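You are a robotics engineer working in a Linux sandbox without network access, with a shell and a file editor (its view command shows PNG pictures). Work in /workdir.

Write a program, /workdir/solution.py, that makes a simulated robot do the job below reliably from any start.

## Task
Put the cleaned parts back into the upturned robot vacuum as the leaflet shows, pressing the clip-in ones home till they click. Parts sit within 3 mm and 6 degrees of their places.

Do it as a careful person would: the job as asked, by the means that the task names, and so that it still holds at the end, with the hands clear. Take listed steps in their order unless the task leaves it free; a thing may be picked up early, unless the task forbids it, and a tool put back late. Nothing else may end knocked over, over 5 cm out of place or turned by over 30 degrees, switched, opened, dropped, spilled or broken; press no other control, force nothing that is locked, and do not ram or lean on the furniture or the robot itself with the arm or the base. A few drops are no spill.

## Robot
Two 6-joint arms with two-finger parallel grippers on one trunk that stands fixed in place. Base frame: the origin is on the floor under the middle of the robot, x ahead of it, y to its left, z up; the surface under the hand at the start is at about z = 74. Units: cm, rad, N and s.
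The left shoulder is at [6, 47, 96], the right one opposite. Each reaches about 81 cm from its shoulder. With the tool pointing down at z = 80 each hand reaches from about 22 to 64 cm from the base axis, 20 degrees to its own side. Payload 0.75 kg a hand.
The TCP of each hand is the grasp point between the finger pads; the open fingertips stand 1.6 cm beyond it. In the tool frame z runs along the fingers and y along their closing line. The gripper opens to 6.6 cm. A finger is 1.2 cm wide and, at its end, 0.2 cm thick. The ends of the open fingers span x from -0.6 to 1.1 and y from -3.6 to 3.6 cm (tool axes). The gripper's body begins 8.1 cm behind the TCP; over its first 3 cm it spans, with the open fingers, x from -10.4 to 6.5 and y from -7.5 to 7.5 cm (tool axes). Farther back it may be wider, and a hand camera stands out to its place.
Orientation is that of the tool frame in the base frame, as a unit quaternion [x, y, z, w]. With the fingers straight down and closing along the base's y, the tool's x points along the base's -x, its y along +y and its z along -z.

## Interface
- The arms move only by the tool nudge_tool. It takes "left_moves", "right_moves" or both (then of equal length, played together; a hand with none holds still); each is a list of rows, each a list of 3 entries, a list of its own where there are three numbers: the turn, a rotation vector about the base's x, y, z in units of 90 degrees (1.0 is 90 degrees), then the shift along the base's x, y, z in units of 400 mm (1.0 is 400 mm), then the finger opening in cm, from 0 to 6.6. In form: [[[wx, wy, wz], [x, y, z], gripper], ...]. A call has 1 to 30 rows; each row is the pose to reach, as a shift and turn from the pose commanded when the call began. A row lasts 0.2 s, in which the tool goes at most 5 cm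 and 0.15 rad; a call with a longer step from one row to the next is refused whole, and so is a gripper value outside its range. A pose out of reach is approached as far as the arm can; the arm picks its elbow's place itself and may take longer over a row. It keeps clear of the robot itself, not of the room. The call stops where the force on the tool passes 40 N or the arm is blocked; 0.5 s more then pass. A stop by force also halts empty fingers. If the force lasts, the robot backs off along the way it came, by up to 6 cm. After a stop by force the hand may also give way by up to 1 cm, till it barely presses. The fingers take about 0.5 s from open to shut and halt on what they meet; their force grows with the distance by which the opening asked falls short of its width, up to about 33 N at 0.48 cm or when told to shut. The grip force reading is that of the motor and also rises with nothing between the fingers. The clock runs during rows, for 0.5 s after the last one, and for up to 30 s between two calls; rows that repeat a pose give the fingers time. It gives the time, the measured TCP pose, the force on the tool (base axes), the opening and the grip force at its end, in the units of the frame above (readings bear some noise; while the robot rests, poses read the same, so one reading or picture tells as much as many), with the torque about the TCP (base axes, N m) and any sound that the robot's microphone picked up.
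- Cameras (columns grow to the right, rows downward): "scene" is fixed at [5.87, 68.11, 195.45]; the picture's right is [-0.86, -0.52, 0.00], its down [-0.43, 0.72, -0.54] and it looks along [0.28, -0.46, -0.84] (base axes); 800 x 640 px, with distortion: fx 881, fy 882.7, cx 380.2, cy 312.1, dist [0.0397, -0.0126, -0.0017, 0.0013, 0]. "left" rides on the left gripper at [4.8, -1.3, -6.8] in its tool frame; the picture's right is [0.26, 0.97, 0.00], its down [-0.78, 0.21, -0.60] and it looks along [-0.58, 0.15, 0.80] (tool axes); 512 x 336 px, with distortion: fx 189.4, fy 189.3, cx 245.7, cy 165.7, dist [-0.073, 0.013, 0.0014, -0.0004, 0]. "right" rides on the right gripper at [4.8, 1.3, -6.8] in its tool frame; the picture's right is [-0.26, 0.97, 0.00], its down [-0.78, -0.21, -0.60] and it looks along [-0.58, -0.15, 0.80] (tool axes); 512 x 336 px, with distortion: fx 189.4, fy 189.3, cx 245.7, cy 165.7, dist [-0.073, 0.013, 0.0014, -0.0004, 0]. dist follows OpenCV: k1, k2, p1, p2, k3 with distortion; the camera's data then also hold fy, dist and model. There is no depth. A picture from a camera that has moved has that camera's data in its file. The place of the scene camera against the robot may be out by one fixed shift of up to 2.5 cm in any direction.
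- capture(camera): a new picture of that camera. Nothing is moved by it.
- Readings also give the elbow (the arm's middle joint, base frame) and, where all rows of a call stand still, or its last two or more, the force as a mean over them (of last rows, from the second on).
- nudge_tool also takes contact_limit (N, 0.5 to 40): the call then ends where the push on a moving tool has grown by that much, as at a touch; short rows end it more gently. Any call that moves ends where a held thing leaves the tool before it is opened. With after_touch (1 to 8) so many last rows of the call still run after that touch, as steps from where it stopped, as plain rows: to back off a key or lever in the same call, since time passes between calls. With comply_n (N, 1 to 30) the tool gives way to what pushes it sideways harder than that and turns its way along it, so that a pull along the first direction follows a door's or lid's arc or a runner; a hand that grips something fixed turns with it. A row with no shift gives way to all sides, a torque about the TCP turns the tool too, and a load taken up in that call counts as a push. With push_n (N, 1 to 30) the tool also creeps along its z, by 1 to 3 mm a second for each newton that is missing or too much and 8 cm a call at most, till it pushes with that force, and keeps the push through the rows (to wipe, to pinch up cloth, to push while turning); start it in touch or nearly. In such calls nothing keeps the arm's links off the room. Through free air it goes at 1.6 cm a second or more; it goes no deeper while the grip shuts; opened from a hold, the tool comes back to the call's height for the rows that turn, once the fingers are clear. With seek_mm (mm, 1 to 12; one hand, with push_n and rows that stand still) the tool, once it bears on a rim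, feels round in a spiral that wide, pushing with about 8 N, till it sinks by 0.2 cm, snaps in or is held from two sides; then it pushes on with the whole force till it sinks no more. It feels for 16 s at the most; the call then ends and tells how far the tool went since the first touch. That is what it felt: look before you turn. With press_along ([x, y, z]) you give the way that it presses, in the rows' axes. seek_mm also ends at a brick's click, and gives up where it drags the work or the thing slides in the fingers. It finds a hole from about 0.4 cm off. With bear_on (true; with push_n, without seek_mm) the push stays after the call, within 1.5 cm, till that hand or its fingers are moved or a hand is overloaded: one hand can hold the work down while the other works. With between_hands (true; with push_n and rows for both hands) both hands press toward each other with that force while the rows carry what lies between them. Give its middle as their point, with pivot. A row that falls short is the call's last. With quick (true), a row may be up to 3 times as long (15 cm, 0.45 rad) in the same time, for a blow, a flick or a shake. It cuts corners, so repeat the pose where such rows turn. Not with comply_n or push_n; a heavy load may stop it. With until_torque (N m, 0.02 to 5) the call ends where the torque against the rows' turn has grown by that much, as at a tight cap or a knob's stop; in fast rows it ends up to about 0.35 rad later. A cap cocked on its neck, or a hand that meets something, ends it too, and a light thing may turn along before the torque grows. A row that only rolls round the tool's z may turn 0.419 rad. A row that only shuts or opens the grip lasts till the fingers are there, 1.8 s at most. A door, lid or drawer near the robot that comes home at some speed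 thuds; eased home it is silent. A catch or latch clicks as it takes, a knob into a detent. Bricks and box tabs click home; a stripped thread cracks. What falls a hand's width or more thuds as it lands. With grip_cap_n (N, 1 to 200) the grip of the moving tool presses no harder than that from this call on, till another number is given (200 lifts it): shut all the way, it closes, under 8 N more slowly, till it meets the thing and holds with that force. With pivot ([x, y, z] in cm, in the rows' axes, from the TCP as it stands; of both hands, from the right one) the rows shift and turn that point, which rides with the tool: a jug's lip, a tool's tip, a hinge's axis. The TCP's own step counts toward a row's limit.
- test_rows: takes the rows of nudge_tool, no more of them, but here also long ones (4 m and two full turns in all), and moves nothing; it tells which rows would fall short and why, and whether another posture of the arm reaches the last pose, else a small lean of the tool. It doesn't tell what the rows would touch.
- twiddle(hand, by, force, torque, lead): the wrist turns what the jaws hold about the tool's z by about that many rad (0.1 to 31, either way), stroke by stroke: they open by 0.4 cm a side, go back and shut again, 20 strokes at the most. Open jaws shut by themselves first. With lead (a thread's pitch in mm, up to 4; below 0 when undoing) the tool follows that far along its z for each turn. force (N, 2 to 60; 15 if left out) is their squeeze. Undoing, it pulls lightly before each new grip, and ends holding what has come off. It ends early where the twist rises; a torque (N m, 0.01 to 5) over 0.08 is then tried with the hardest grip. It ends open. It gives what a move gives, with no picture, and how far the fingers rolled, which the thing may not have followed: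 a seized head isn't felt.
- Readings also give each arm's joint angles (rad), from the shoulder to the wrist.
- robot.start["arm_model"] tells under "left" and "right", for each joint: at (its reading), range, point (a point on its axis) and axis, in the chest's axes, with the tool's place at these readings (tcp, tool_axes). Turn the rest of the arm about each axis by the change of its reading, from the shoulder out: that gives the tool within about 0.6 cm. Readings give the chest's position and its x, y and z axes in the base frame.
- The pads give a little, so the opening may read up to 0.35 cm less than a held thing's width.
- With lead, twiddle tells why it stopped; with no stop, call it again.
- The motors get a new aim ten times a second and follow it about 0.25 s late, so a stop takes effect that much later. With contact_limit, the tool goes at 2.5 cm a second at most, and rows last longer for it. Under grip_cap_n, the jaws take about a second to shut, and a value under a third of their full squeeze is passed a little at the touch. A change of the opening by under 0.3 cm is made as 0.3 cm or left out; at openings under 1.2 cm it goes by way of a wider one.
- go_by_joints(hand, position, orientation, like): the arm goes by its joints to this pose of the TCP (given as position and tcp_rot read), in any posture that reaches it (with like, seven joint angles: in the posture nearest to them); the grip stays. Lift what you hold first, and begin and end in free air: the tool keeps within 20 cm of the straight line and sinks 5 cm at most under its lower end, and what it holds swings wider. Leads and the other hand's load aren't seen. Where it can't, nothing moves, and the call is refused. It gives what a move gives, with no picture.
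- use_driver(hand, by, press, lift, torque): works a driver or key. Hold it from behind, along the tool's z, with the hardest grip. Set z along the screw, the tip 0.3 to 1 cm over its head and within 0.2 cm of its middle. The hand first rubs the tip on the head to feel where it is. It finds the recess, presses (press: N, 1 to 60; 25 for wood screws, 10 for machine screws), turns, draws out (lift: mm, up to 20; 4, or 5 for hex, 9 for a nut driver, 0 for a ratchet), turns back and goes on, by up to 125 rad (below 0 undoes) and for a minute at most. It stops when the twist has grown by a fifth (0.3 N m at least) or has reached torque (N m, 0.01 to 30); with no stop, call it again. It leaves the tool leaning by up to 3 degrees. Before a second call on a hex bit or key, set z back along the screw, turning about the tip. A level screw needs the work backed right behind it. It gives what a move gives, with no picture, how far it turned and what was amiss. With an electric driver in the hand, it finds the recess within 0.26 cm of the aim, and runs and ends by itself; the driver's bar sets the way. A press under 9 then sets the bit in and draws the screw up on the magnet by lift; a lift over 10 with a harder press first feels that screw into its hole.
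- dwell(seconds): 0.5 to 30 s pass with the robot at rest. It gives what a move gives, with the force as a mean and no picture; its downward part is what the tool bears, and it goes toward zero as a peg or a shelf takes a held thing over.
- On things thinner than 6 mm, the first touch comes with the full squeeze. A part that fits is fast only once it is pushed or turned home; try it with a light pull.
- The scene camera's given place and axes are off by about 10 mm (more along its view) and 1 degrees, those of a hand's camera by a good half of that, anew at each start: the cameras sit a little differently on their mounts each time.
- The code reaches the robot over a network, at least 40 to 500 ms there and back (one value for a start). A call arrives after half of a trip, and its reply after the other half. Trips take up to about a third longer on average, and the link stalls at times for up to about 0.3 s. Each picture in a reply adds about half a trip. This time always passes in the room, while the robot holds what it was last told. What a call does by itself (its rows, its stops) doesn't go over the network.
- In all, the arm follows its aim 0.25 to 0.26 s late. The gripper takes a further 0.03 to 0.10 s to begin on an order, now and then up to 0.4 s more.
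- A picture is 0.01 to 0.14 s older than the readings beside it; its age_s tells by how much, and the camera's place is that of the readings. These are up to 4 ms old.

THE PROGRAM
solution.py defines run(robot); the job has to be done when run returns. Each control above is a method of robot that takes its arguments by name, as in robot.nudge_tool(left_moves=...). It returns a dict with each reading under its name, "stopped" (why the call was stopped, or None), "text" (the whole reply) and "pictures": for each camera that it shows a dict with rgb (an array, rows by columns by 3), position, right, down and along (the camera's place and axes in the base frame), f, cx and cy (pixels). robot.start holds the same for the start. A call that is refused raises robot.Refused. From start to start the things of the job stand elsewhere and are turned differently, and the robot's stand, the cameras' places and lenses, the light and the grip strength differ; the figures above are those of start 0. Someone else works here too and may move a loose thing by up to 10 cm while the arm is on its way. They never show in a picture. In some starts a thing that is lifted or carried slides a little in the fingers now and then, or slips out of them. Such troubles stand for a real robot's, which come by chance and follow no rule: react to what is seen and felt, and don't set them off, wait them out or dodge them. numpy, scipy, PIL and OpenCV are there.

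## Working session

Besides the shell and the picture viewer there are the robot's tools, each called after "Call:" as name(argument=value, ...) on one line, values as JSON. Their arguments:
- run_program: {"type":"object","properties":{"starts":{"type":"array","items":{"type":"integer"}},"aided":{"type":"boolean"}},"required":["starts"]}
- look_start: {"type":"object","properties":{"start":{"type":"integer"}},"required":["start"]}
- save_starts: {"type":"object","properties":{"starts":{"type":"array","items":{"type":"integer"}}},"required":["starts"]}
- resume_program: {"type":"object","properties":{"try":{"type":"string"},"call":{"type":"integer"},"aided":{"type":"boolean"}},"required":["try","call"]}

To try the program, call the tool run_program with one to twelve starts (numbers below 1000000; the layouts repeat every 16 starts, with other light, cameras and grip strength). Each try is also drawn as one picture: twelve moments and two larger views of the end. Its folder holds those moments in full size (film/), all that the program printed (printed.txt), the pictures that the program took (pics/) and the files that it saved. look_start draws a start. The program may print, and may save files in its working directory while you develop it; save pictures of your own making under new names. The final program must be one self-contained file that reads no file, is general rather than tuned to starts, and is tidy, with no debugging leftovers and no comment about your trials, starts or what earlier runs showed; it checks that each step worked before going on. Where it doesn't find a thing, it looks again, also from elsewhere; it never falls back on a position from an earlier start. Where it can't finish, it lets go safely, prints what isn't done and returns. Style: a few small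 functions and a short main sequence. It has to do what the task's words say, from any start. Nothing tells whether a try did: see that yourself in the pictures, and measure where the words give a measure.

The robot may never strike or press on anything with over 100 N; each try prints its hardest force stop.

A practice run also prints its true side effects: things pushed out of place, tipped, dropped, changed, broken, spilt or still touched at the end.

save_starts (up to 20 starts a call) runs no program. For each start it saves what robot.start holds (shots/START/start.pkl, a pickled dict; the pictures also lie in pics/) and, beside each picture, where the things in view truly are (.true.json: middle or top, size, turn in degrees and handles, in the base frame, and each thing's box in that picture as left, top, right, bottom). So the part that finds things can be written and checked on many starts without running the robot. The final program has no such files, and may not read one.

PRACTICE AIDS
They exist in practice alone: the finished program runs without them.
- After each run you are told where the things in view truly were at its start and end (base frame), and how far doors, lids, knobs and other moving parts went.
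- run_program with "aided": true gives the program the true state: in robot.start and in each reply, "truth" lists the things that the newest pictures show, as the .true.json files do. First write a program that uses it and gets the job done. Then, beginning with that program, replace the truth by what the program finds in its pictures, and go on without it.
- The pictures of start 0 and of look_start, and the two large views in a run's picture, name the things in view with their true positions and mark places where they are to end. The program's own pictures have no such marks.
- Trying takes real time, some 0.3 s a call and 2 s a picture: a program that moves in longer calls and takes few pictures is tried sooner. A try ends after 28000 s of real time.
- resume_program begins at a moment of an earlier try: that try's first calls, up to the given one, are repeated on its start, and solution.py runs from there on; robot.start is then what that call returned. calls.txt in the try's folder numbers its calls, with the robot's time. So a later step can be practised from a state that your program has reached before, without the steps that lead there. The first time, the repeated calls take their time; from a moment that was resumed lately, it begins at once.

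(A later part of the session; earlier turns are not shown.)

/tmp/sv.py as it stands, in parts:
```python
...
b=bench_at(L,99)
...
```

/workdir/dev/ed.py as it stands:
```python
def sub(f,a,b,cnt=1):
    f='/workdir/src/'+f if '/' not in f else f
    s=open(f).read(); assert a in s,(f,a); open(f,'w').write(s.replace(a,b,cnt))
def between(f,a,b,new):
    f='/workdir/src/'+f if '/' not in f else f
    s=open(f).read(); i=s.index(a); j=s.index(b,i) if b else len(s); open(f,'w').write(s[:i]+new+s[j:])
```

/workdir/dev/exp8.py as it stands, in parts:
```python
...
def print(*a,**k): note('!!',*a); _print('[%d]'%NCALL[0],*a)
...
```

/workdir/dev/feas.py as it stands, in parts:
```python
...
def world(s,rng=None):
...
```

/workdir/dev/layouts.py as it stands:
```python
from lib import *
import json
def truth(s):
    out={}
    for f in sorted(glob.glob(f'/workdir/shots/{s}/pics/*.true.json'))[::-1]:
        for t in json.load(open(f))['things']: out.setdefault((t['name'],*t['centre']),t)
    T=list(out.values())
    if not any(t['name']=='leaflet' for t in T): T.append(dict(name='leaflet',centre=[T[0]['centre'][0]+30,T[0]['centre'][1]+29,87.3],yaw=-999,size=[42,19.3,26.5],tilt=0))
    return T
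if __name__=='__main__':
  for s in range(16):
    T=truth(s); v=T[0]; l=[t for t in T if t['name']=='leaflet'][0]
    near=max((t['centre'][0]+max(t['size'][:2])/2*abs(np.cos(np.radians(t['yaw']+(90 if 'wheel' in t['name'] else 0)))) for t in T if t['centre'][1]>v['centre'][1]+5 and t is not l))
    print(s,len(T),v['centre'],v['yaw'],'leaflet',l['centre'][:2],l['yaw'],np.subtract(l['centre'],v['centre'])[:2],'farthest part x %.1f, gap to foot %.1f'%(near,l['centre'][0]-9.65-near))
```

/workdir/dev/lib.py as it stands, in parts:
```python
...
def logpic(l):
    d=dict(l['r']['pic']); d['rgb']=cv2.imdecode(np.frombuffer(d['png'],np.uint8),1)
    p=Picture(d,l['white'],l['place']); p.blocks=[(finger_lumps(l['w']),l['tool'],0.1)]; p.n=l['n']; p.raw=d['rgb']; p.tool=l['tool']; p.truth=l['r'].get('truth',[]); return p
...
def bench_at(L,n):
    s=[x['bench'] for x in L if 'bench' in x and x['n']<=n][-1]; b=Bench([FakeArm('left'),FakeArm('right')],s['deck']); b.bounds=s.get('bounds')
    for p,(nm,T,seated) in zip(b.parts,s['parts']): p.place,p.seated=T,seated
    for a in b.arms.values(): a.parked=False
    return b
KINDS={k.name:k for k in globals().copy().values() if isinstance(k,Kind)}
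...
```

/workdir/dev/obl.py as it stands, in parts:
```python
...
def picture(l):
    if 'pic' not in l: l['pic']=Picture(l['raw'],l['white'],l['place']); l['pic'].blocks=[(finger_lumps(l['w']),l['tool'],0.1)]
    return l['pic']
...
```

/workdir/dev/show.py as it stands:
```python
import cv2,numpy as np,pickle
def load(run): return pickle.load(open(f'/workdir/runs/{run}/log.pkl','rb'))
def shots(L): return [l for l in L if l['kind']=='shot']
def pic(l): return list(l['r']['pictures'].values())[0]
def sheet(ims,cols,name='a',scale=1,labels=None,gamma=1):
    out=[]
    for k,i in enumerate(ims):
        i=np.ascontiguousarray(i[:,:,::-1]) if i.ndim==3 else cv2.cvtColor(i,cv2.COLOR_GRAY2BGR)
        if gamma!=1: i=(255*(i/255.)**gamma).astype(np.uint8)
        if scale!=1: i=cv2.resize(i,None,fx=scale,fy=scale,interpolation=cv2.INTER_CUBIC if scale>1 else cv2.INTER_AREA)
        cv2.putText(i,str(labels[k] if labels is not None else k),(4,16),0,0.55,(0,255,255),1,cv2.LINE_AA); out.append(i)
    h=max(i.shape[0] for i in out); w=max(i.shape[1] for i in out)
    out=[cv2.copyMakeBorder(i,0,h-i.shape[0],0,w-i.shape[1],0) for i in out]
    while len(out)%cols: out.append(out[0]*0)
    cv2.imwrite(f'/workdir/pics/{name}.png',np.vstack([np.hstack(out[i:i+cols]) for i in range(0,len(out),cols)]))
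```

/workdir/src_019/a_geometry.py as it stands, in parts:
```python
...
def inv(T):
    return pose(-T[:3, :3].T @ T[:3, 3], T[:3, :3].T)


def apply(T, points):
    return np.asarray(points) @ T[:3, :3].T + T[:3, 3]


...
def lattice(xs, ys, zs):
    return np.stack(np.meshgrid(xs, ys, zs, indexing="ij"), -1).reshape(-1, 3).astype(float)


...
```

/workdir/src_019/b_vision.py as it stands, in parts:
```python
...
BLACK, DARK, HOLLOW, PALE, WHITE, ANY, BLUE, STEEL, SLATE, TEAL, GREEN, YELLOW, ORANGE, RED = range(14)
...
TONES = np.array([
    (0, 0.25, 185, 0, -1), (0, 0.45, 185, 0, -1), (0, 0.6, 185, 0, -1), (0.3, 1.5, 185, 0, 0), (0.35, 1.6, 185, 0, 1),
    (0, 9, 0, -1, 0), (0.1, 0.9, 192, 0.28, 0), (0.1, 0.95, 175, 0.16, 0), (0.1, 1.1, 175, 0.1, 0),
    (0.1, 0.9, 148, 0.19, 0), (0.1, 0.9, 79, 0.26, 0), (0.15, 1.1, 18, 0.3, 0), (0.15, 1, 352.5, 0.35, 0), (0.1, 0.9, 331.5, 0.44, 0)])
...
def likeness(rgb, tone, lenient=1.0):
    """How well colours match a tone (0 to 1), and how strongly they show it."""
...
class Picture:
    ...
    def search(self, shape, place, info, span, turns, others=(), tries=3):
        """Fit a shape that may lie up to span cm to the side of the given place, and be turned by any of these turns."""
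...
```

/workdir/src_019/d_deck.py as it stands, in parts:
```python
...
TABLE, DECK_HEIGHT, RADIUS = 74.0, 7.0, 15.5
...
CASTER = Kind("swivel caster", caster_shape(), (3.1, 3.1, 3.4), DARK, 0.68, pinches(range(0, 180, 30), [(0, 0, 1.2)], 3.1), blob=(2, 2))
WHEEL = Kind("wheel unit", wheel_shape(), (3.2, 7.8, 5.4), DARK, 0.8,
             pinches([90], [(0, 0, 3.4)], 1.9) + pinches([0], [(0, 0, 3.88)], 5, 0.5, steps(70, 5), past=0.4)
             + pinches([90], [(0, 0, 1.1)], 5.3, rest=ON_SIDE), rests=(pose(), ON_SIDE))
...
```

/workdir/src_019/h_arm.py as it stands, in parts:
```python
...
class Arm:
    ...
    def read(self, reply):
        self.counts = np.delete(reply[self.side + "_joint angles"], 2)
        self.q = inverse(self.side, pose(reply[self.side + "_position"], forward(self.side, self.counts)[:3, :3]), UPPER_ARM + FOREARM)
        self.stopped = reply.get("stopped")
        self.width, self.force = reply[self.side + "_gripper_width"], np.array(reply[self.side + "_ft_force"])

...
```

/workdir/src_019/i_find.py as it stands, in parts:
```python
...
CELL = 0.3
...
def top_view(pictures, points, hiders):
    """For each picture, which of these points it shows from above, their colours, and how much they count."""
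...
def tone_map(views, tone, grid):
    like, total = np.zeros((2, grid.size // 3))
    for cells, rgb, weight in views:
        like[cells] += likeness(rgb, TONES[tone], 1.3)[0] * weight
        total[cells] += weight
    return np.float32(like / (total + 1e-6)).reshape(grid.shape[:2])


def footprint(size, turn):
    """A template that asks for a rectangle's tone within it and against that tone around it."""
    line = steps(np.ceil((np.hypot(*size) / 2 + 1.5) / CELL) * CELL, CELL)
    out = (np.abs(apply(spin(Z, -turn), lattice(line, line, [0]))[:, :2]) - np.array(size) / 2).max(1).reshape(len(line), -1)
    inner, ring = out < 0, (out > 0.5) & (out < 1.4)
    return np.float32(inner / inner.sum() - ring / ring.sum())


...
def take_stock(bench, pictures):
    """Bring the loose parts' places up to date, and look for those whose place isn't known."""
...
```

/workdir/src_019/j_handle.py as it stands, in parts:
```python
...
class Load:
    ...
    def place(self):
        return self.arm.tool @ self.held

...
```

View /workdir/pics/a.png

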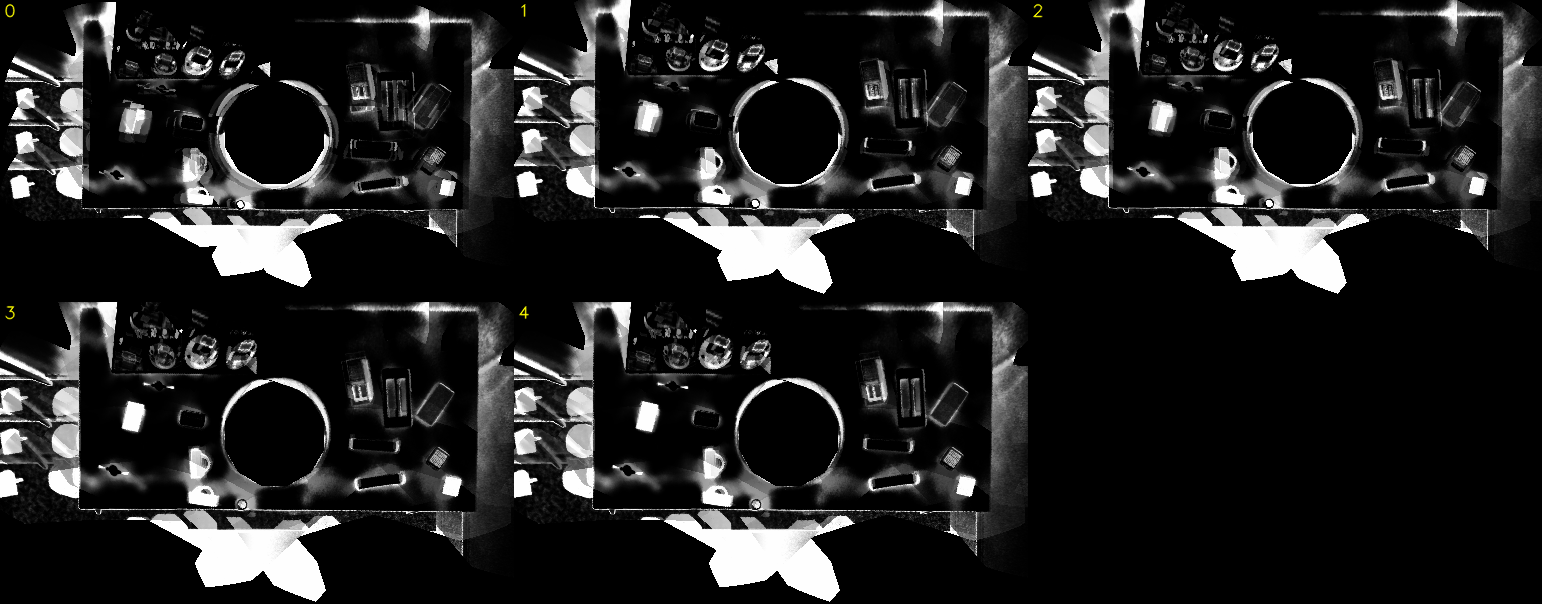

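```bash
cd /workdir/dev; sed -n 110,284p ../src/b_vision.py; ls ../runs/*/log.pkl | wc -l; ls -d ../runs/01[4-9]* ../runs/02*
```

```text
        radius, kind = self.rows[:, 12], self.rows[:, 13]
        eye = inv(T)[:3, 3]
        view = unit(p - eye)
        f1, f2 = (n1 * view).sum(1) < 0, (n2 * view).sum(1) < 0
        out = np.cross(along, p - eye)
        grown = radius / np.sqrt(np.clip(1 - radius ** 2 / ((out ** 2).sum(1) + 1e-9), 0.3, 1))
        out = unit(out) * np.where((out * np.where((kind == MARK)[:, None], n2, n1 + n2)).sum(1) < 0, -1, 1)[:, None]
        rim = (f1 != f2) & (kind != MARK)
        at = p + np.where(rim[:, None], out * grown[:, None], unit(n1 + n2) * radius[:, None])
        seen = np.where(kind == MARK, (n1 * view).sum(1) < -0.15, rim | (f1 & f2 & (kind == SOLID)))
        seen = np.flatnonzero(seen & (apply(T, at)[:, 2] > 1.5))
        seen = seen[~self.hides(eye, at[seen])]
        for other, place, margin in others:
            to = inv(place)
            seen = seen[~other.hides(to[:3, 3], apply(to @ T, at[seen]), margin)]
        return seen, at, out, rim | (kind == MARK)


def likeness(rgb, tone, lenient=1.0):
    """How well colours match a tone (0 to 1), and how strongly they show it."""
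    least, most, hue, full, bright = tone
    total = rgb.sum(-1) + 0.05
    u, v = (rgb[..., 0] - rgb[..., 2]) / total, (2 * rgb[..., 1] - rgb[..., 0] - rgb[..., 2]) / total / 1.732
    along = u * np.cos(np.radians(hue)) + v * np.sin(np.radians(hue))
    across = v * np.cos(np.radians(hue)) - u * np.sin(np.radians(hue))
    coloured = ((along - np.clip(along, 0.62 * full / lenient, 1.5 * full * max(1, lenient - 0.3))) / (0.15 * full + 1e-6)) ** 2
    coloured += (across / (0.012 + 0.07 * np.abs(along)) / lenient) ** 2
    grey = np.maximum(np.hypot(along - 0.02, across) - 0.03, 0) ** 2 / (0.03 * lenient ** 2) ** 2
    off = (total / 3 - np.clip(total / 3, least, most)) ** 2 / 0.1 ** 2 + np.where(full > 0, coloured, grey * (full == 0))
    return np.exp(-0.5 * off), np.where(full > 0, along, bright * total / 3)


def table_white(rgb):
    """The colour of the table, taken as the bright end of the picture's greys."""
    px = np.float32(rgb[::3, ::3].reshape(-1, 3))
    px = px[np.ptp(px, axis=1) < 0.22 * px.max(1)]
    level = px.mean(1)
    low, high = np.percentile(level, [80, 97])
    return np.median(px[(level >= low) & (level <= high)], axis=0)


class Picture:
    """A picture in units of the table's white, with the camera's place and the things that block its view."""

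    def __init__(self, data, white, place=None):
        self.f, self.c = np.array([data["f"], data.get("fy", data["f"])]), np.array([data["cx"], data["cy"]])
        self.dist, self.place, self.blocks, self.maps = np.array(data.get("dist", np.zeros(5))), place, [], {}
        if place is None:
            u, _, v = np.linalg.svd(np.array([data["right"], data["down"], data["along"]]).T)
            self.place = pose(data["position"], u @ v)
        self.rgb = cv2.GaussianBlur(np.float32(data["rgb"]), (0, 0), 0.7) / np.float32(white)

    def project(self, points):
        xy = points[..., :2] / np.maximum(points[..., 2:], 0.3)
        x, y = xy[..., 0], xy[..., 1]
        r2 = np.minimum(x * x + y * y, 3.5)
        k1, k2, p1, p2, k3 = self.dist
        xy = xy * (1 + r2 * (k1 + r2 * (k2 + r2 * k3)))[..., None]
        xy += np.stack([2 * p1 * x * y + p2 * (r2 + 2 * x * x), p1 * (r2 + 2 * y * y) + 2 * p2 * x * y], -1)
        return xy * self.f + self.c

    def inside(self, px, border=3):
        return np.all((px > border) & (px < np.array(self.rgb.shape[1::-1]) - 1 - border), axis=-1)

    def sample(self, px):
        return cv2.remap(self.rgb, np.float32(px), None, cv2.INTER_LINEAR, borderMode=cv2.BORDER_REPLICATE)

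    def seen_from_camera(self, place, others):
        to = inv(self.place)
        return to @ place, [(shape, to @ T, margin) for shape, T, margin in [*self.blocks, *others]]

    def probe(self, shape, T, others, reach):
        """Look for each edge point along its normal: places (pixels), their scores, and how the pose moves them."""
        seen, at, out, rim = shape.outline(T, others)
        px = self.project(apply(T, at[seen]))
        seen, px = seen[self.inside(px)], px[self.inside(px)]
        if len(seen) < 6:
            return None
        at, out, rim, rows = at[seen], out[seen], rim[seen], shape.rows[seen]
        along = self.project(apply(T, at + 0.01 * rows[:, 3:6])) - px
        share = np.minimum(1, np.linalg.norm(along, axis=1) * 25 * rows[:, 15]) * np.where(rim, 1, 0.3)
        along = unit(along)
        normal = along[:, ::-1] * [1, -1]
        normal *= np.sign(((self.project(apply(T, at + 0.01 * out)) - px) * normal).sum(1))[:, None]
        offsets = np.arange(-reach - 2, reach + 3)
        grid = px[:, None] + offsets[:, None] * normal[:, None]
        rgb = sum(self.sample(grid + k * along[:, None]) for k in (-1.3, 0, 1.3)) / 3
        jump = np.linalg.norm(rgb[:, 2:] - rgb[:, :-2], axis=2)
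        a, b, c = jump[:, :-2], jump[:, 1:-1], jump[:, 2:]
        where = offsets[2:-2] + np.clip(0.5 * (a - c) / np.minimum(a - 2 * b + c, -1e-6), -0.5, 0.5)
        inner, outer = rgb[:, :-4], rgb[:, 4:]
        contrast = b / (0.1 + (inner + outer).mean(2) / 2)
        score = (b >= a) * (b > c) * contrast ** 2 / (contrast ** 2 + 0.15 ** 2) * self.inside(grid[:, 2:-2], 1)
        tone = TONES[rows[:, 14].astype(int)].T[:, :, None]
        (own, strong), (beyond, weak) = likeness(inner, tone, 1.7), likeness(outer, tone, 1.7)
        score *= own * np.where(rim[:, None], np.where(strong >= weak, 1, 0.15), 0.8 * beyond)
        slope = np.stack([((self.project(apply(T, at + 0.001 * e)) - px) * normal).sum(1) for e in np.eye(3)], 1) * 1000
        return dict(J=np.c_[slope, np.cross(at, slope)], where=where, score=score, share=share, seen=seen, px=px, normal=normal)

    def fit(self, shape, expected, info, others=(), reaches=(10, 5, 3, 2), start=None):
        """Pull a shape onto the picture's edges, held by the prior (expected, info)."""
        T0, others = self.seen_from_camera(expected, others)
        T = T0 if start is None else inv(self.place) @ start
        for reach in reaches:
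            found = self.probe(shape, T, others, reach)
            if found is None:
                return Fit(expected, 0.0, 0.0, np.zeros((6, 6)))
            J, x, off = found["J"], np.zeros(6), untwist(inv(T0) @ T)
            for width in np.array([0.6, 0.45, 0.35, 0.3]) * reach + 0.2:
                where, weight = nearest_edges(found, J @ x, width)
                H = 2 * (J.T * weight) @ J
                x = np.linalg.solve(H + info, 2 * (J.T * weight) @ where - info @ off)
            T = T @ twist(x)
        amount = found["share"].sum()
        return Fit(self.place @ T, nearest_edges(found, J @ x, 1.0)[1].sum() / amount, amount, H)

    def edge_maps(self, spread):
        """For eight directions, how near each pixel is to an edge that runs that way."""
        if spread not in self.maps:
            gx, gy = (cv2.Sobel(self.rgb, cv2.CV_32F, i, 1 - i, scale=0.25) for i in (1, 0))
            level = 0.1 + cv2.blur(self.rgb, (5, 5)).mean(2)
            slopes = [np.linalg.norm(gx * np.cos(a) + gy * np.sin(a), axis=2) / level for a in np.arange(8) * np.pi / 8]
            edges = [np.float32(np.maximum(slopes[k] - 2 * slopes[k - 4], 0)) ** 2 for k in range(8)]
            edges = [cv2.dilate(e / (e + 0.12 ** 2), np.ones((spread, spread))) for e in edges]
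            self.maps[spread] = np.float16([cv2.GaussianBlur(e, (0, 0), spread / 2.5) for e in edges])
        return self.maps[spread]

    def sweep(self, shape, place, shifts, spread, others=()):
        """How well the shape's outline meets edges at each of these shifts (in its own axes)."""
        T, others = self.seen_from_camera(place, others)
        seen, at, _, rim = shape.outline(T, others)
        seen = seen[rim[seen] & self.inside(self.project(apply(T, at[seen])))]
        seen = seen[::max(1, len(seen) // 120)]
        if len(seen) < 6:
            return np.zeros(len(shifts))
        points, maps = apply(T, at[seen]), self.edge_maps(spread)
        way = self.project(apply(T, at[seen] + 0.01 * shape.rows[seen, 3:6])) - self.project(points)
        bins = np.round(np.arctan2(way[:, 0], -way[:, 1]) * 8 / np.pi).astype(int) % 8
        px = np.round(self.project(points + (shifts @ T[:3, :3].T)[:, None])).astype(int)
        return maps[bins, px[..., 1].clip(0, maps.shape[1] - 1), px[..., 0].clip(0, maps.shape[2] - 1)].mean(1, float)

    def search(self, shape, place, info, span, turns, others=(), tries=3):
        """Fit a shape that may lie up to span cm to the side of the given place, and be turned by any of these turns."""
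        pixel = np.linalg.norm(place[:3, 3] - self.place[:3, 3]) / self.f[0]
        grid = steps(np.ceil(span / 3 / pixel) * 3 * pixel, 3 * pixel)
        shifts, starts = lattice(grid, grid, [0]), []
        for turn in turns:
            T = turned(place, turn, (shape.rows[:, :3].min(0) + shape.rows[:, :3].max(0)) / 2)
            score = self.sweep(shape, T, shifts @ T[:3, :3], 5, others)
            starts.append((score.max(), pose(shifts[score.argmax()]) @ T))
        starts = [T for _, T in sorted(starts, key=lambda s: -s[0])[:tries]]
        return max((self.fit(shape, T, info, others, (8, 5, 3, 2)) for T in starts), key=lambda fit: fit.quality)

    def shows(self, points, others=()):
        """Which of these points of the room are in the picture and not hidden, and their pixels."""
        local = apply(inv(self.place), points)
        px = self.project(local)
        seen = self.inside(px) & (local[:, 2] > 0.55 * np.linalg.norm(local, axis=1))
        for shape, place, margin in [*self.blocks, *others]:
            to = inv(place)
            seen[seen] = ~shape.hides(apply(to, self.place[:3, 3]), apply(to, points[seen]), margin)
        return seen, px


class Fit:
    """A pose, the share of the visible edges that agree with it, their amount, and the information they give."""

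    def __init__(self, place, quality, amount, info):
        self.place, self.quality, self.amount, self.info = place, quality, amount, info


def nearest_edges(found, guess, width):
    weight = found["score"] * np.exp(-0.5 * ((found["where"] - guess[:, None]) / width) ** 2)
    best = weight.argmax(1)[:, None]
    return np.take_along_axis(found["where"], best, 1)[:, 0], np.take_along_axis(weight, best, 1)[:, 0] * found["share"]
51
../runs/014_start0
../runs/014_start1
../runs/014_start3
../runs/014_start8
../runs/015_start0
../runs/015_start1
../runs/015_start12
../runs/015_start15
../runs/015_start2
../runs/015_start4
../runs/015_start5
../runs/015_start6
../runs/015_start8
../runs/015_start9
../runs/016_start1
../runs/016_start3
../runs/016_start4
../runs/016_start6
../runs/016_start7
../runs/016_start8
../runs/017_start10
../runs/017_start13
../runs/017_start17
../runs/017_start23
../runs/017_start24
../runs/017_start4
../runs/018_start101
../runs/018_start107
../runs/018_start108
../runs/018_start110
../runs/018_start111
../runs/018_start114
../runs/019_start101
../runs/020_start100
../runs/020_start102
../runs/020_start103
../runs/020_start104
../runs/020_start105
../runs/020_start109
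```

```bash
cd /workdir/dev; cat > rank.py <<'E'
"""benchmark: rank of the true place among dark candidates in logged surveys; caches tone maps"""
from feas import *
import re
def survey_pics(run,L):
    t=open(f'/workdir/runs/{run}/trace.txt').read() if os.path.exists(f'/workdir/runs/{run}/trace.txt') else open(f'/workdir/runs/{run}/printed.txt').read()
    m=re.search(r'\[(\d+)\] survey n(\d+)',t)
    if not m: return None
    e,n=int(m[1]),int(m[2])
    return e,[logpic(l) for l in L if l['call']=='capture' and 'place' in l and e-n<l['n']<=e]
if __name__=='__main__':
  out={}
  for d in sorted(glob.glob('/workdir/runs/01[5-8]_*')+glob.glob('/workdir/runs/02*')):
    run=os.path.basename(d)
    if os.path.exists(f'/tmp/maps_{run}.pkl') or not os.path.exists(d+'/log.pkl'): continue
    L=load(run); r=survey_pics(run,L)
    if not r: print(run,'no survey'); continue
    e,pictures=r; b=bench_at(L,e+6); s=int(run.split('start')[1])%16; w=world(s)
    eyes = np.array([picture.place[:2, 3] for picture in pictures])
    xs, ys = (np.arange(low - 24, high + 30, CELL) for low, high in zip(eyes.min(0), eyes.max(0)))
    grid = lattice(xs, ys, [TABLE]).reshape(len(xs), len(ys), 3)
    views={h:[(np.int32(c),np.float16(rgb),np.float16(wt)) for c,rgb,wt in top_view(pictures, grid.reshape(-1, 3) + h * Z, b.casing)] for h in (1,3,5)}
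    T=b.deck@inv(w.deck)
    pickle.dump(dict(views=views,xs=xs,ys=ys,deck=b.deck,parts=[(p.kind.name,T@p.place) for p in w.parts],found=[(p.kind.name,p.place) for p in b.parts]),open(f'/tmp/maps_{run}.pkl','wb'))
    print(run,len(pictures),flush=True)
E
time python3 rank.py 2>&1 | grep -v -i warn | tr '\n' ';'; du -sh /tmp/maps_*.pkl | head -2
```

```text
015_start0 no survey;015_start12 no survey;015_start15 no survey;015_start2 no survey;015_start4 no survey;015_start5 no survey;015_start9 no survey;016_start1 no survey;016_start3 no survey;016_start4 no survey;016_start6 no survey;016_start7 no survey;016_start8 no survey;017_start10 no survey;017_start13 no survey;017_start17 no survey;017_start23 no survey;017_start24 no survey;017_start4 no survey;018_start101 20;018_start107 20;018_start108 20;018_start110 20;018_start111 20;018_start114 20;020_start100 20;020_start102 20;020_start103 20;020_start104 20;020_start105 20;020_start109 20;8.9M	/tmp/maps_018_start101.pkl
9.6M	/tmp/maps_018_start107.pkl
real	0m16.537s
user	0m23.966s
sys	0m0.955s
```

```bash
cd /workdir/dev; head -3 ../runs/017_start13/trace.txt ../runs/016_start1/trace.txt ../runs/015_start2/trace.txt 2>&1 | cut -c1-150; grep -n "survey" ../runs/017_start13/trace.txt | head; cat trace.py | head -60
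```

```text
==> ../runs/017_start13/trace.txt <==
[53] deck [ 46.31 -11.15  81.  ] -90.47003608982452
[99] choose_route n0 battery pack left w3.8 tilt 35/35 turn 180 from [51. 14.] to [ 39. -11.]
[108] approach n6 [-0.05 -0.02 -0.04] rot [ 0.4 0.5 -0.3]

==> ../runs/016_start1/trace.txt <==
[52] deck [46.21 -8.24 81.06] -89.10323156214695
[97] choose_route n0 battery pack left w3.8 tilt 25/25 turn 180 from [41. 15.] to [39. -8.]
[106] approach n6 [-0.14 -0.05 0. ] rot [ 0.1 0.5 -0.1]

==> ../runs/015_start2/trace.txt <==
[53] deck [45.63  2.91 81.09] -89.82898544636619
[97] choose_route n0 battery pack left w3.8 tilt 15/15 turn 0 from [32. 45.] to [39. 3.]
[100] find_again n0 NOT FOUND


# ======== dev tracing
import traceback
def fmt(T): x=untwist(T); return ('%s %s'%(x[:3].round(2).tolist(),np.degrees(x[3:]).round(1).tolist())).replace(',','')
STATE={}
def truth_of(kind,near):
    for l in LOG[::-1]:
        c=[t for t in l['r'].get('truth',[]) if t['name'].split()[-1]==kind.name.split()[-1] and (t['name'].split()[0]==kind.name.split()[0] or 'filter' not in t['name'])]
        v=[t for t in l['r'].get('truth',[]) if t['name']=='robot vacuum']
        if c and v:
            D=pose(v[0]['centre'][:2]+[81.])@spin(Z,v[0]['yaw']); t=min(c,key=lambda t:np.linalg.norm(np.array(t['centre'])-near))
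            return 'TRUE deck xy %s foot %.1f yaw %.0f tilt %s vac %s %s'%(apply(inv(D),t['centre'])[:2].round(1),t['foot_top_z'][0]-81,(t['yaw']-v[0]['yaw']+180)%360-180,t['tilt'],v[0]['centre'][:2],v[0]['yaw'])
        if l['call']=='capture': return ''
    return ''
def wrap(owner,name,after):
    f=globals()[name] if owner is None else getattr(owner,name)
    def g(*a,**k):
        n=NCALL[0]; r=f(*a,**k); msg=after(r,*a,**k)
        if msg: note(name,'n%d'%(NCALL[0]-n),' '.join(msg.split()))
        return r
    if owner is None: globals()[name]=g
    else: setattr(owner,name,g)
def tiltof(T): return int(round(np.degrees(np.arccos(-T[2,2]))*(1 if T[2,0]>0 else -1)))
def snap(b): LOG[-1]['bench']=dict(deck=b.deck,home=b.home,bounds=b.bounds,parts=[(p.kind.name,p.place,p.seated) for p in b.parts],arms={s:(a.zero,a.mount) for s,a in b.arms.items()})
wrap(None,'drag',lambda r,b,part,by:'%s by %s %s'%(part.kind.name,by,truth_of(part.kind,part.last_seen)))
wrap(None,'rub',lambda r,b,step,part:'%s %s'%(part.kind.name,truth_of(part.kind,b.seat(step)[:3,3])))
wrap(None,'pull_vacuum',lambda r,b,step:'%.1f cm %.0f deg'%apart(b.home,b.deck))
wrap(None,'choose_route',lambda r,b,step,part,sh:snap(b) or 'NONE %s at %s'%(part.kind.name,part.place[:3,3]) if r is None else snap(b) or '%s %s w%.1f tilt %d/%d turn %s from %s to %s'%(step.kind.name,r[0],r[1].width,tiltof(part.place@r[1].tool),tiltof(r[2]@r[1].tool),r[3],part.place[:2,3].round(),r[2][:2,3].round()))
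def lastcap(): return [l for l in LOG if l['call']=='capture'][-1]
def _chk(r,load,picture=None,hiders=(),margin=0):
    lastcap().setdefault('fits',[]).append((load.part.kind.name,r.place))
    return 'q%.2f w%.2f held %s'%(r.quality/load.part.kind.usual,load.arm.width,fmt(load.held@load.grasp.tool))
wrap(Load,'check',_chk)
def _dk(r,b,p,step):
    lastcap().setdefault('fits',[]).append(('deck',r.place)); old=STATE.get('deck',b.deck); STATE['deck']=b.deck
    rel=''
    if b.load:
        rel='| rel '+fmt(inv(b.seat(step))@b.load.place@(spin(Z,180) if (inv(b.seat(step))@b.load.place)[0,0]<0 else np.eye(4)))+' '+truth_of(step.kind,b.load.place[:3,3]).split(' vac')[0]
    return 'q%.2f a%.0f d %s %s'%(r.quality,r.amount,untwist(inv(old)@b.deck)[:3].round(2),rel)
wrap(None,'find_deck_again',_dk)
def _fa(r,b,p,part):
    lastcap().setdefault('fits',[]).append((part.kind.name,part.place)); return None if r else 'NOT FOUND'
wrap(None,'find_again',_fa)
wrap(Arm,'lower',lambda r,a,goal,point=TIP*Z:'above %.2f off %s rot %s F %s'%(r,(apply(a.tool,point)-apply(goal,point))[:2],np.degrees(untwist(a.tool@inv(goal))[3:]).round(1),a.force))
wrap(Arm,'approach',lambda r,a,goal,pts,w:'%s rot %s'%((apply(a.tool,pts)-apply(goal,pts)).mean(0),np.degrees(untwist(a.tool@inv(goal))[3:]).round(1)))
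wrap(Arm,'lean',lambda r,a,f:'%s tip %s F %s'%(f[2],apply(a.tool,TIP*Z),a.force))
def _in(r,b,step,part):
    if part.place is None: return 'LOST '+truth_of(step.kind,part.last_seen)
    lastcap().setdefault('fits',[]).append((part.kind.name,part.place)); return '%s %s %s'%(r,fmt(inv(b.seat(step,part.place))@part.place),truth_of(step.kind,part.place[:3,3]))
wrap(None,'lies_in_bay',_in)
wrap(None,'press',lambda r,b,step,part:('HOME' if r else 'NOT HOME')+' clicked %s'%b.clicked)
wrap(None,'take_stock',lambda r,b,P:[p.kind.name for p in b.parts if p.place is None] and 'missing %s'%[p.kind.name for p in b.parts if p.place is None])
_send2=Arm.send
def send2(self,poses,**o):
    n=len(LOG); ok=_send2(self,poses,**o); r=LOG[-1]['r']
    if not ok: note('STOP',r['stopped'],[(k,v) for k,v in r.items() if 'reach' in k])
    for l in LOG[n:]:
        if 'heard' in l['r']: note('HEARD',l['r']['heard'],'F',self.force)
    return ok
```

```bash
cd /workdir/dev; python3 - <<'E'
s=open('rank.py').read()
s=s.replace("""    if not m: return None
""","""    if not m:
        m=re.search(r'\\[(\\d+)\\] deck',t)
        if not m: return None
        a=int(m[1]); P=[l for l in L if l['call']=='capture' and 'place' in l and a<l['n']][:20]
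        return P[-1]['n'],[logpic(l) for l in P]
""").replace("b=bench_at(L,e+6)","b=bench_at(L,[x['n'] for x in L if 'bench' in x][0])")
open('rank.py','w').write(s)
E
time python3 rank.py 2>&1 | grep -v -i warn | tr '\n' ';'
cat > rank2.py <<'E'
from lib import *
import sys
def cands(kind,rest,inner_map,ring_map,grid,count):
    size = np.abs(rest[:2, :3]) @ kind.size if kind.blob is None else kind.blob
    turns = np.arange(0, 180, 12); sc=[]
    for t in turns:
        f=footprint(size,t)
        sc.append(cv2.filter2D(inner_map,-1,f.clip(0),borderType=cv2.BORDER_REPLICATE)+cv2.filter2D(ring_map,-1,f.clip(max=0),borderType=cv2.BORDER_REPLICATE))
    best=np.max(sc,0); out=[]
    for _ in range(count):
        at = np.unravel_index(best.argmax(), best.shape)
        if best[at] < 0.08: break
        out.append((grid[at],best[at])); best[np.linalg.norm(grid - grid[at], axis=-1) < max(size) / 2 + 1] = 0
    return out
def mean_map(views,f,grid,default=0):
    like, total = np.zeros((2, grid.size // 3))
    for cells, rgb, weight in views:
        like[cells] += f(np.float32(rgb)) * weight; total[cells] += weight
    return np.float32((like+default*1e-6) / (total + 1e-6)).reshape(grid.shape[:2])
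def variants(views,grid):
    D=mean_map(views,lambda c:likeness(c,TONES[DARK],1.3)[0],grid)
    yield 'now',D,D
    B=mean_map(views,lambda c:np.clip((0.5-c.mean(1))/0.25,0,1),grid,1)
    yield 'ringdim',D,np.maximum(D,B)
    G=mean_map(views,lambda c:c.mean(1),grid,0)
    for r in (25,):
        bg=cv2.morphologyEx(cv2.GaussianBlur(G,(0,0),1),cv2.MORPH_CLOSE,cv2.getStructuringElement(cv2.MORPH_ELLIPSE,(r,r)))
        R=np.clip((0.75-G/(bg+0.05))/0.3,0,1)
        yield 'rel%d'%r,D*R,np.maximum(D*R,np.clip((0.3-bg)/0.1,0,1))
        yield 'relonly%d'%r,D*R,D*R
    for s in (10,):
        P=cv2.GaussianBlur(np.float32(G>0.3),(0,0),s)
        M=np.clip((P-0.25)/0.2,0,1)
        yield 'mask%d'%s,D*M,D
if __name__=='__main__':
  R={}
  for f in sorted(glob.glob('/tmp/maps_*.pkl')):
    d=pickle.load(open(f,'rb')); grid=lattice(d['xs'],d['ys'],[TABLE]).reshape(len(d['xs']),len(d['ys']),3)
    V={h:list(variants(d['views'][h],grid)) for h in (1,3,5)}
    for name,T in d['parts']:
        kind=KINDS[name]
        if kind.tone!=DARK: continue
        rest=kind.rests[int(T[2,2]<0.5)]; h=round(np.abs(rest[2, :3]) @ kind.size - 0.3); c=apply(T,kind.size*Z/2)
        for v,a,b in V[h]:
            C=cands(kind,rest,a,b,grid,30); k=[i for i,(p,s) in enumerate(C) if np.linalg.norm((p-c)[:2])<2.2]
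            R.setdefault((name,v),[]).append(k[0]+1 if k else 99)
  for k in sorted(R): print(k,sorted(R[k])[::-1][:14],len(R[k]))
E
time python3 rank2.py
```

```text
015_start0 20;015_start12 20;015_start15 20;015_start2 20;015_start4 20;015_start5 20;015_start9 20;016_start1 20;016_start3 20;016_start4 20;016_start6 20;016_start7 20;016_start8 20;017_start10 20;017_start13 20;017_start17 20;017_start23 20;017_start24 20;017_start4 20;('battery cover', 'mask10') [1, 1, 1, 1, 1, 1, 1, 1, 1, 1, 1, 1, 1, 1] 31
('battery cover', 'now') [1, 1, 1, 1, 1, 1, 1, 1, 1, 1, 1, 1, 1, 1] 31
('battery cover', 'rel25') [1, 1, 1, 1, 1, 1, 1, 1, 1, 1, 1, 1, 1, 1] 31
('battery cover', 'relonly25') [1, 1, 1, 1, 1, 1, 1, 1, 1, 1, 1, 1, 1, 1] 31
('battery cover', 'ringdim') [1, 1, 1, 1, 1, 1, 1, 1, 1, 1, 1, 1, 1, 1] 31
('foam filter', 'mask10') [1, 1, 1, 1, 1, 1, 1, 1, 1, 1, 1, 1, 1, 1] 31
('foam filter', 'now') [1, 1, 1, 1, 1, 1, 1, 1, 1, 1, 1, 1, 1, 1] 31
('foam filter', 'rel25') [1, 1, 1, 1, 1, 1, 1, 1, 1, 1, 1, 1, 1, 1] 31
('foam filter', 'relonly25') [1, 1, 1, 1, 1, 1, 1, 1, 1, 1, 1, 1, 1, 1] 31
('foam filter', 'ringdim') [1, 1, 1, 1, 1, 1, 1, 1, 1, 1, 1, 1, 1, 1] 31
('swivel caster', 'mask10') [30, 10, 3, 2, 2, 1, 1, 1, 1, 1, 1, 1, 1, 1] 31
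('swivel caster', 'now') [99, 18, 7, 5, 2, 2, 2, 1, 1, 1, 1, 1, 1, 1] 31
('swivel caster', 'rel25') [3, 2, 2, 2, 1, 1, 1, 1, 1, 1, 1, 1, 1, 1] 31
('swivel caster', 'relonly25') [3, 2, 2, 2, 1, 1, 1, 1, 1, 1, 1, 1, 1, 1] 31
('swivel caster', 'ringdim') [99, 9, 2, 1, 1, 1, 1, 1, 1, 1, 1, 1, 1, 1] 31
('wheel unit', 'mask10') [99, 99, 99, 9, 6, 4, 4, 4, 4, 4, 4, 4, 3, 3] 62
('wheel unit', 'now') [99, 99, 99, 15, 13, 10, 9, 9, 8, 7, 7, 7, 6, 6] 62
('wheel unit', 'rel25') [99, 4, 4, 3, 3, 3, 3, 3, 3, 3, 3, 3, 3, 3] 62
('wheel unit', 'relonly25') [99, 4, 3, 3, 3, 3, 3, 3, 3, 3, 3, 3, 3, 3] 62
('wheel unit', 'ringdim') [99, 99, 99, 5, 4, 4, 4, 4, 4, 4, 4, 4, 3, 3] 62
real	0m19.832s
user	0m34.987s
sys	0m0.476s

real	3m38.137s
user	3m37.981s
sys	0m0.158s
```

```bash
cd /workdir/dev; python3 - <<'E'
s=open('rank2.py').read()
i=s.index('def variants'); j=s.index("if __name__")
s=s[:i]+'''def variants(views,grid):
    D=mean_map(views,lambda c:likeness(c,TONES[DARK],1.3)[0],grid)
    G=mean_map(views,lambda c:c.mean(1),grid,0)
    for r in (25,33,41):
        bg=cv2.morphologyEx(cv2.GaussianBlur(G,(0,0),1),cv2.MORPH_CLOSE,cv2.getStructuringElement(cv2.MORPH_ELLIPSE,(r,r)))
        R=np.clip((0.75-G/(bg+0.05))/0.3,0,1)
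        yield 'relonly%d'%r,D*R,D*R
'''+s[j:].replace("grid,30)","grid,12)").replace("            R.setdefault","            if not k or k[0]>4: print(f,name,v,c.round(1),k,[p[:2].round(1).tolist() for p,s in C[:6]])\n            R.setdefault").replace("if kind.tone!=DARK","if kind not in (WHEEL,CASTER)")
open('rank2.py','w').write(s)
E
time python3 rank2.py
```

```text
/tmp/maps_015_start0.pkl wheel unit relonly25 [53.4 19.2 76.8] [] [[51.1, 19.6], [47.5, 39.1], [82.0, 23.8], [19.3, -21.8], [41.8, 21.7], [64.0, -42.2]]
/tmp/maps_015_start0.pkl wheel unit relonly33 [53.4 19.2 76.8] [] [[51.1, 19.6], [47.5, 39.1], [65.8, 23.2], [41.8, 21.4], [19.3, -21.8], [82.0, 23.8]]
/tmp/maps_015_start0.pkl wheel unit relonly41 [53.4 19.2 76.8] [] [[51.1, 19.6], [47.5, 39.1], [65.8, 23.2], [41.8, 21.4], [19.3, -21.8], [70.3, -29.9]]
('swivel caster', 'relonly25') [3, 2, 2, 2, 1, 1, 1, 1, 1, 1, 1, 1, 1, 1] 31
('swivel caster', 'relonly33') [3, 3, 2, 2, 1, 1, 1, 1, 1, 1, 1, 1, 1, 1] 31
('swivel caster', 'relonly41') [4, 3, 2, 2, 1, 1, 1, 1, 1, 1, 1, 1, 1, 1] 31
('wheel unit', 'relonly25') [99, 4, 3, 3, 3, 3, 3, 3, 3, 3, 3, 3, 3, 3] 62
('wheel unit', 'relonly33') [99, 3, 3, 3, 3, 3, 3, 3, 3, 3, 3, 3, 3, 3] 62
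('wheel unit', 'relonly41') [99, 3, 3, 3, 3, 3, 3, 3, 3, 3, 3, 3, 3, 3] 62
real	1m7.754s
user	1m7.700s
sys	0m0.172s
```

```bash
cd /workdir/dev; cat > /tmp/e.py <<'E'
from ed import *
between('i_find.py','def tone_map','def footprint','''def tone_map(views, tone, grid):
    """How much each place has the tone. A dark part, unlike a shadow or the floor, is also much darker than what lies around it."""
    sums = np.zeros((3, grid.size // 3))
    for cells, rgb, weight in views:
        sums[:, cells] += weight * np.array([likeness(rgb, TONES[tone], 1.3)[0], rgb.mean(1), np.ones(len(rgb))])
    like, grey = np.float32(sums[:2] / (sums[2] + 1e-6)).reshape(2, *grid.shape[:2])
    around = cv2.morphologyEx(cv2.GaussianBlur(grey, (0, 0), 1), cv2.MORPH_CLOSE, cv2.getStructuringElement(cv2.MORPH_ELLIPSE, (33, 33)))
    return like * np.clip((0.75 - grey / (around + 0.05)) / 0.3, 0, 1) if tone == DARK else like


''')
E
PYTHONPATH=.:$PYTHONPATH python3 /tmp/e.py
cat > svall.py <<'E'
from rank import *
runs=[os.path.basename(f)[5:-4] for f in sorted(glob.glob('/tmp/maps_*.pkl'))][int(sys.argv[1])::2]
for run in runs:
    L=load(run); e,P=survey_pics(run,L); b=bench_at(L,[x['n'] for x in L if 'bench' in x][0]); w=world(int(run.split('start')[1])%16); del L
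    for p in b.parts: p.place=None
    t0=time.time(); found=take_stock(b,P); T=b.deck@inv(w.deck); out=[]
    for p in b.parts:
        if p.place is None: out.append(p.kind.name+' MISSING'); continue
        d=min(np.linalg.norm(apply(T@q.place,q.kind.size*Z/2)-apply(p.place,p.kind.size*Z/2)) for q in w.parts if q.kind is p.kind)
        if d>1.3: out.append('%s %.1f'%(p.kind.name,d))
    used=[f.quality for f,k in found if any(f.place is p.place for p in b.parts)]
    print(run,out,'minq %.2f'%min(used),'%.0fs'%(time.time()-t0),flush=True)
E
export OMP_NUM_THREADS=1 OPENBLAS_NUM_THREADS=1; (python3 svall.py 0 > /tmp/s0.txt 2>&1 &); python3 svall.py 1 > /tmp/s1.txt 2>&1; sleep 25; cat /tmp/s0.txt /tmp/s1.txt; sed -n 1,60p t_slip.py
```

```text
015_start0 ['green roller 8.0', 'red roller 8.0'] minq 0.83 6s
015_start15 ['green roller 8.5', 'red roller 8.0'] minq 0.81 6s
015_start4 ['green roller 28.8', 'red roller 28.7'] minq 0.80 6s
015_start9 ['green roller 9.2', 'red roller 9.0'] minq 0.82 6s
016_start3 ['green roller 7.8', 'red roller 8.3'] minq 0.90 6s
016_start6 ['green roller 7.1', 'red roller 7.5'] minq 0.84 7s
016_start8 ['green roller 35.0', 'red roller 35.2'] minq 0.93 7s
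017_start13 ['green roller 11.4', 'red roller 10.9'] minq 0.83 7s
017_start23 ['green roller 6.5', 'red roller 6.6'] minq 0.72 7s
017_start4 ['green roller 28.8', 'red roller 28.7'] minq 0.80 6s
018_start107 ['green roller 6.5', 'red roller 6.3'] minq 0.87 7s
018_start110 ['green roller 7.9', 'red roller 7.6'] minq 0.90 7s
018_start114 ['green roller 27.3', 'red roller 27.1'] minq 0.87 6s
020_start102 ['green roller 7.1', 'red roller 7.5'] minq 0.85 7s
020_start104 ['green roller 35.1', 'red roller 35.2'] minq 0.82 7s
020_start109 ['green roller 11.4', 'red roller 10.8'] minq 0.97 7s
015_start12 ['green roller 7.3', 'red roller 7.0'] minq 0.82 6s
015_start2 ['green roller 27.2', 'red roller 27.1'] minq 0.95 6s
015_start5 ['green roller 6.4', 'red roller 6.2'] minq 0.88 6s
016_start1 ['green roller 7.1', 'red roller 7.3'] minq 0.82 6s
016_start4 ['green roller 28.7', 'red roller 28.7'] minq 0.82 6s
016_start7 ['green roller 6.5', 'red roller 6.6'] minq 0.78 7s
017_start10 ['green roller 7.9', 'red roller 7.9'] minq 0.70 7s
017_start17 ['green roller 7.1', 'red roller 7.3'] minq 0.76 7s
017_start24 ['green roller 35.1', 'red roller 35.2'] minq 0.91 7s
018_start101 ['green roller 6.4', 'red roller 6.2'] minq 0.65 7s
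018_start108 ['green roller 7.3', 'red roller 7.0'] minq 0.80 7s
018_start111 ['green roller 8.4', 'red roller 8.0'] minq 0.84 7s
020_start100 ['green roller 28.7', 'red roller 28.7'] minq 0.81 6s
020_start103 ['green roller 6.6', 'red roller 6.5'] minq 0.81 7s
020_start105 ['green roller 9.3', 'red roller 8.9'] minq 0.93 7s
from lib import *
PADS=pose((0.3,0,1.2))
def hinged(T, shift, turn):
    R=T[:3,:3]; A=np.kron(np.eye(2),R); A[:3,3:]=np.cross(T[:3,3],R.T).T
    return A.T@loose(shift,turn)@A
def run(name):
    L=load(name); held=None; kindname=None; deck=None
    for l in L:
        if l['call']=='nudge_tool':
            s=l.get('side'); 
            if s and l['args'][s+'_moves'][-1][2]>0.1: held=None
        if l['call']!='capture' or 'fits' not in l or l['w']>6.3: continue
        f=[(n,T) for n,T in l['fits'] if n!='deck']; d=[T for n,T in l['fits'] if n=='deck']
        if not f: continue
        kind=KINDS[f[0][0]]; p=logpic(l); tool=l['tool']
        step=next(s for s in STEPS if s.kind is kind)
        hid=[(step.walls,d[0]@step.seat,0.0)] if d else []
        if held is None: held=inv(tool)@f[0][1]; print('--',name,kind.name,l['n'])
        def fit(x,z,tip,shift,turn,reaches):
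            h=PADS@twist(np.r_[x,0,z,0,tip,0])@inv(PADS)@held
            return p.fit(kind.shape,tool@h,hinged(inv(PADS)@h,shift,turn),hid,reaches)
        h0=fit(0,0,0,0.015,0.15,(2,2))
        h1=[fit(x,z,t,(0.25,0.02,0.25),(0.3,5,0.3),(10,6,3,2)) for x,z,t in [(0,0,0),(0,0,.15),(0,0,-.15),(0,.6,0),(.6,0,0),(-.6,0,0)]]
        b=max(h1,key=lambda f:f.quality)
        def dv(f): x=untwist(inv(PADS)@inv(tool)@f.place@inv(held)@PADS); return '%5.2f %5.2f %5.1f'%(x[0],x[2],np.degrees(x[4]))
        c=[t for t in p.truth if t['name'].split()[-1]==kind.name.split()[-1]]
        P=tool@held; cen=apply(P,kind.size*Z/2)
        tr=''
        if c:
            t=min(c,key=lambda t:np.linalg.norm(np.array(t['centre'])-cen)); tr='dc %s tilt %s/%.0f'%((np.array(t['centre'])-cen).round(1),t['tilt'],np.degrees(np.arccos(P[2,2])))
        print(l['n'],'z%.1f'%(P[2,3]-81),'H0 %.2f a%.0f | first %.2f %s | best %.2f %s'%(h0.quality/kind.usual,h0.amount,h1[0].quality/kind.usual,dv(h1[0]),b.quality/kind.usual,dv(b)),tr)
for n in sys.argv[1:]: run(n)
```

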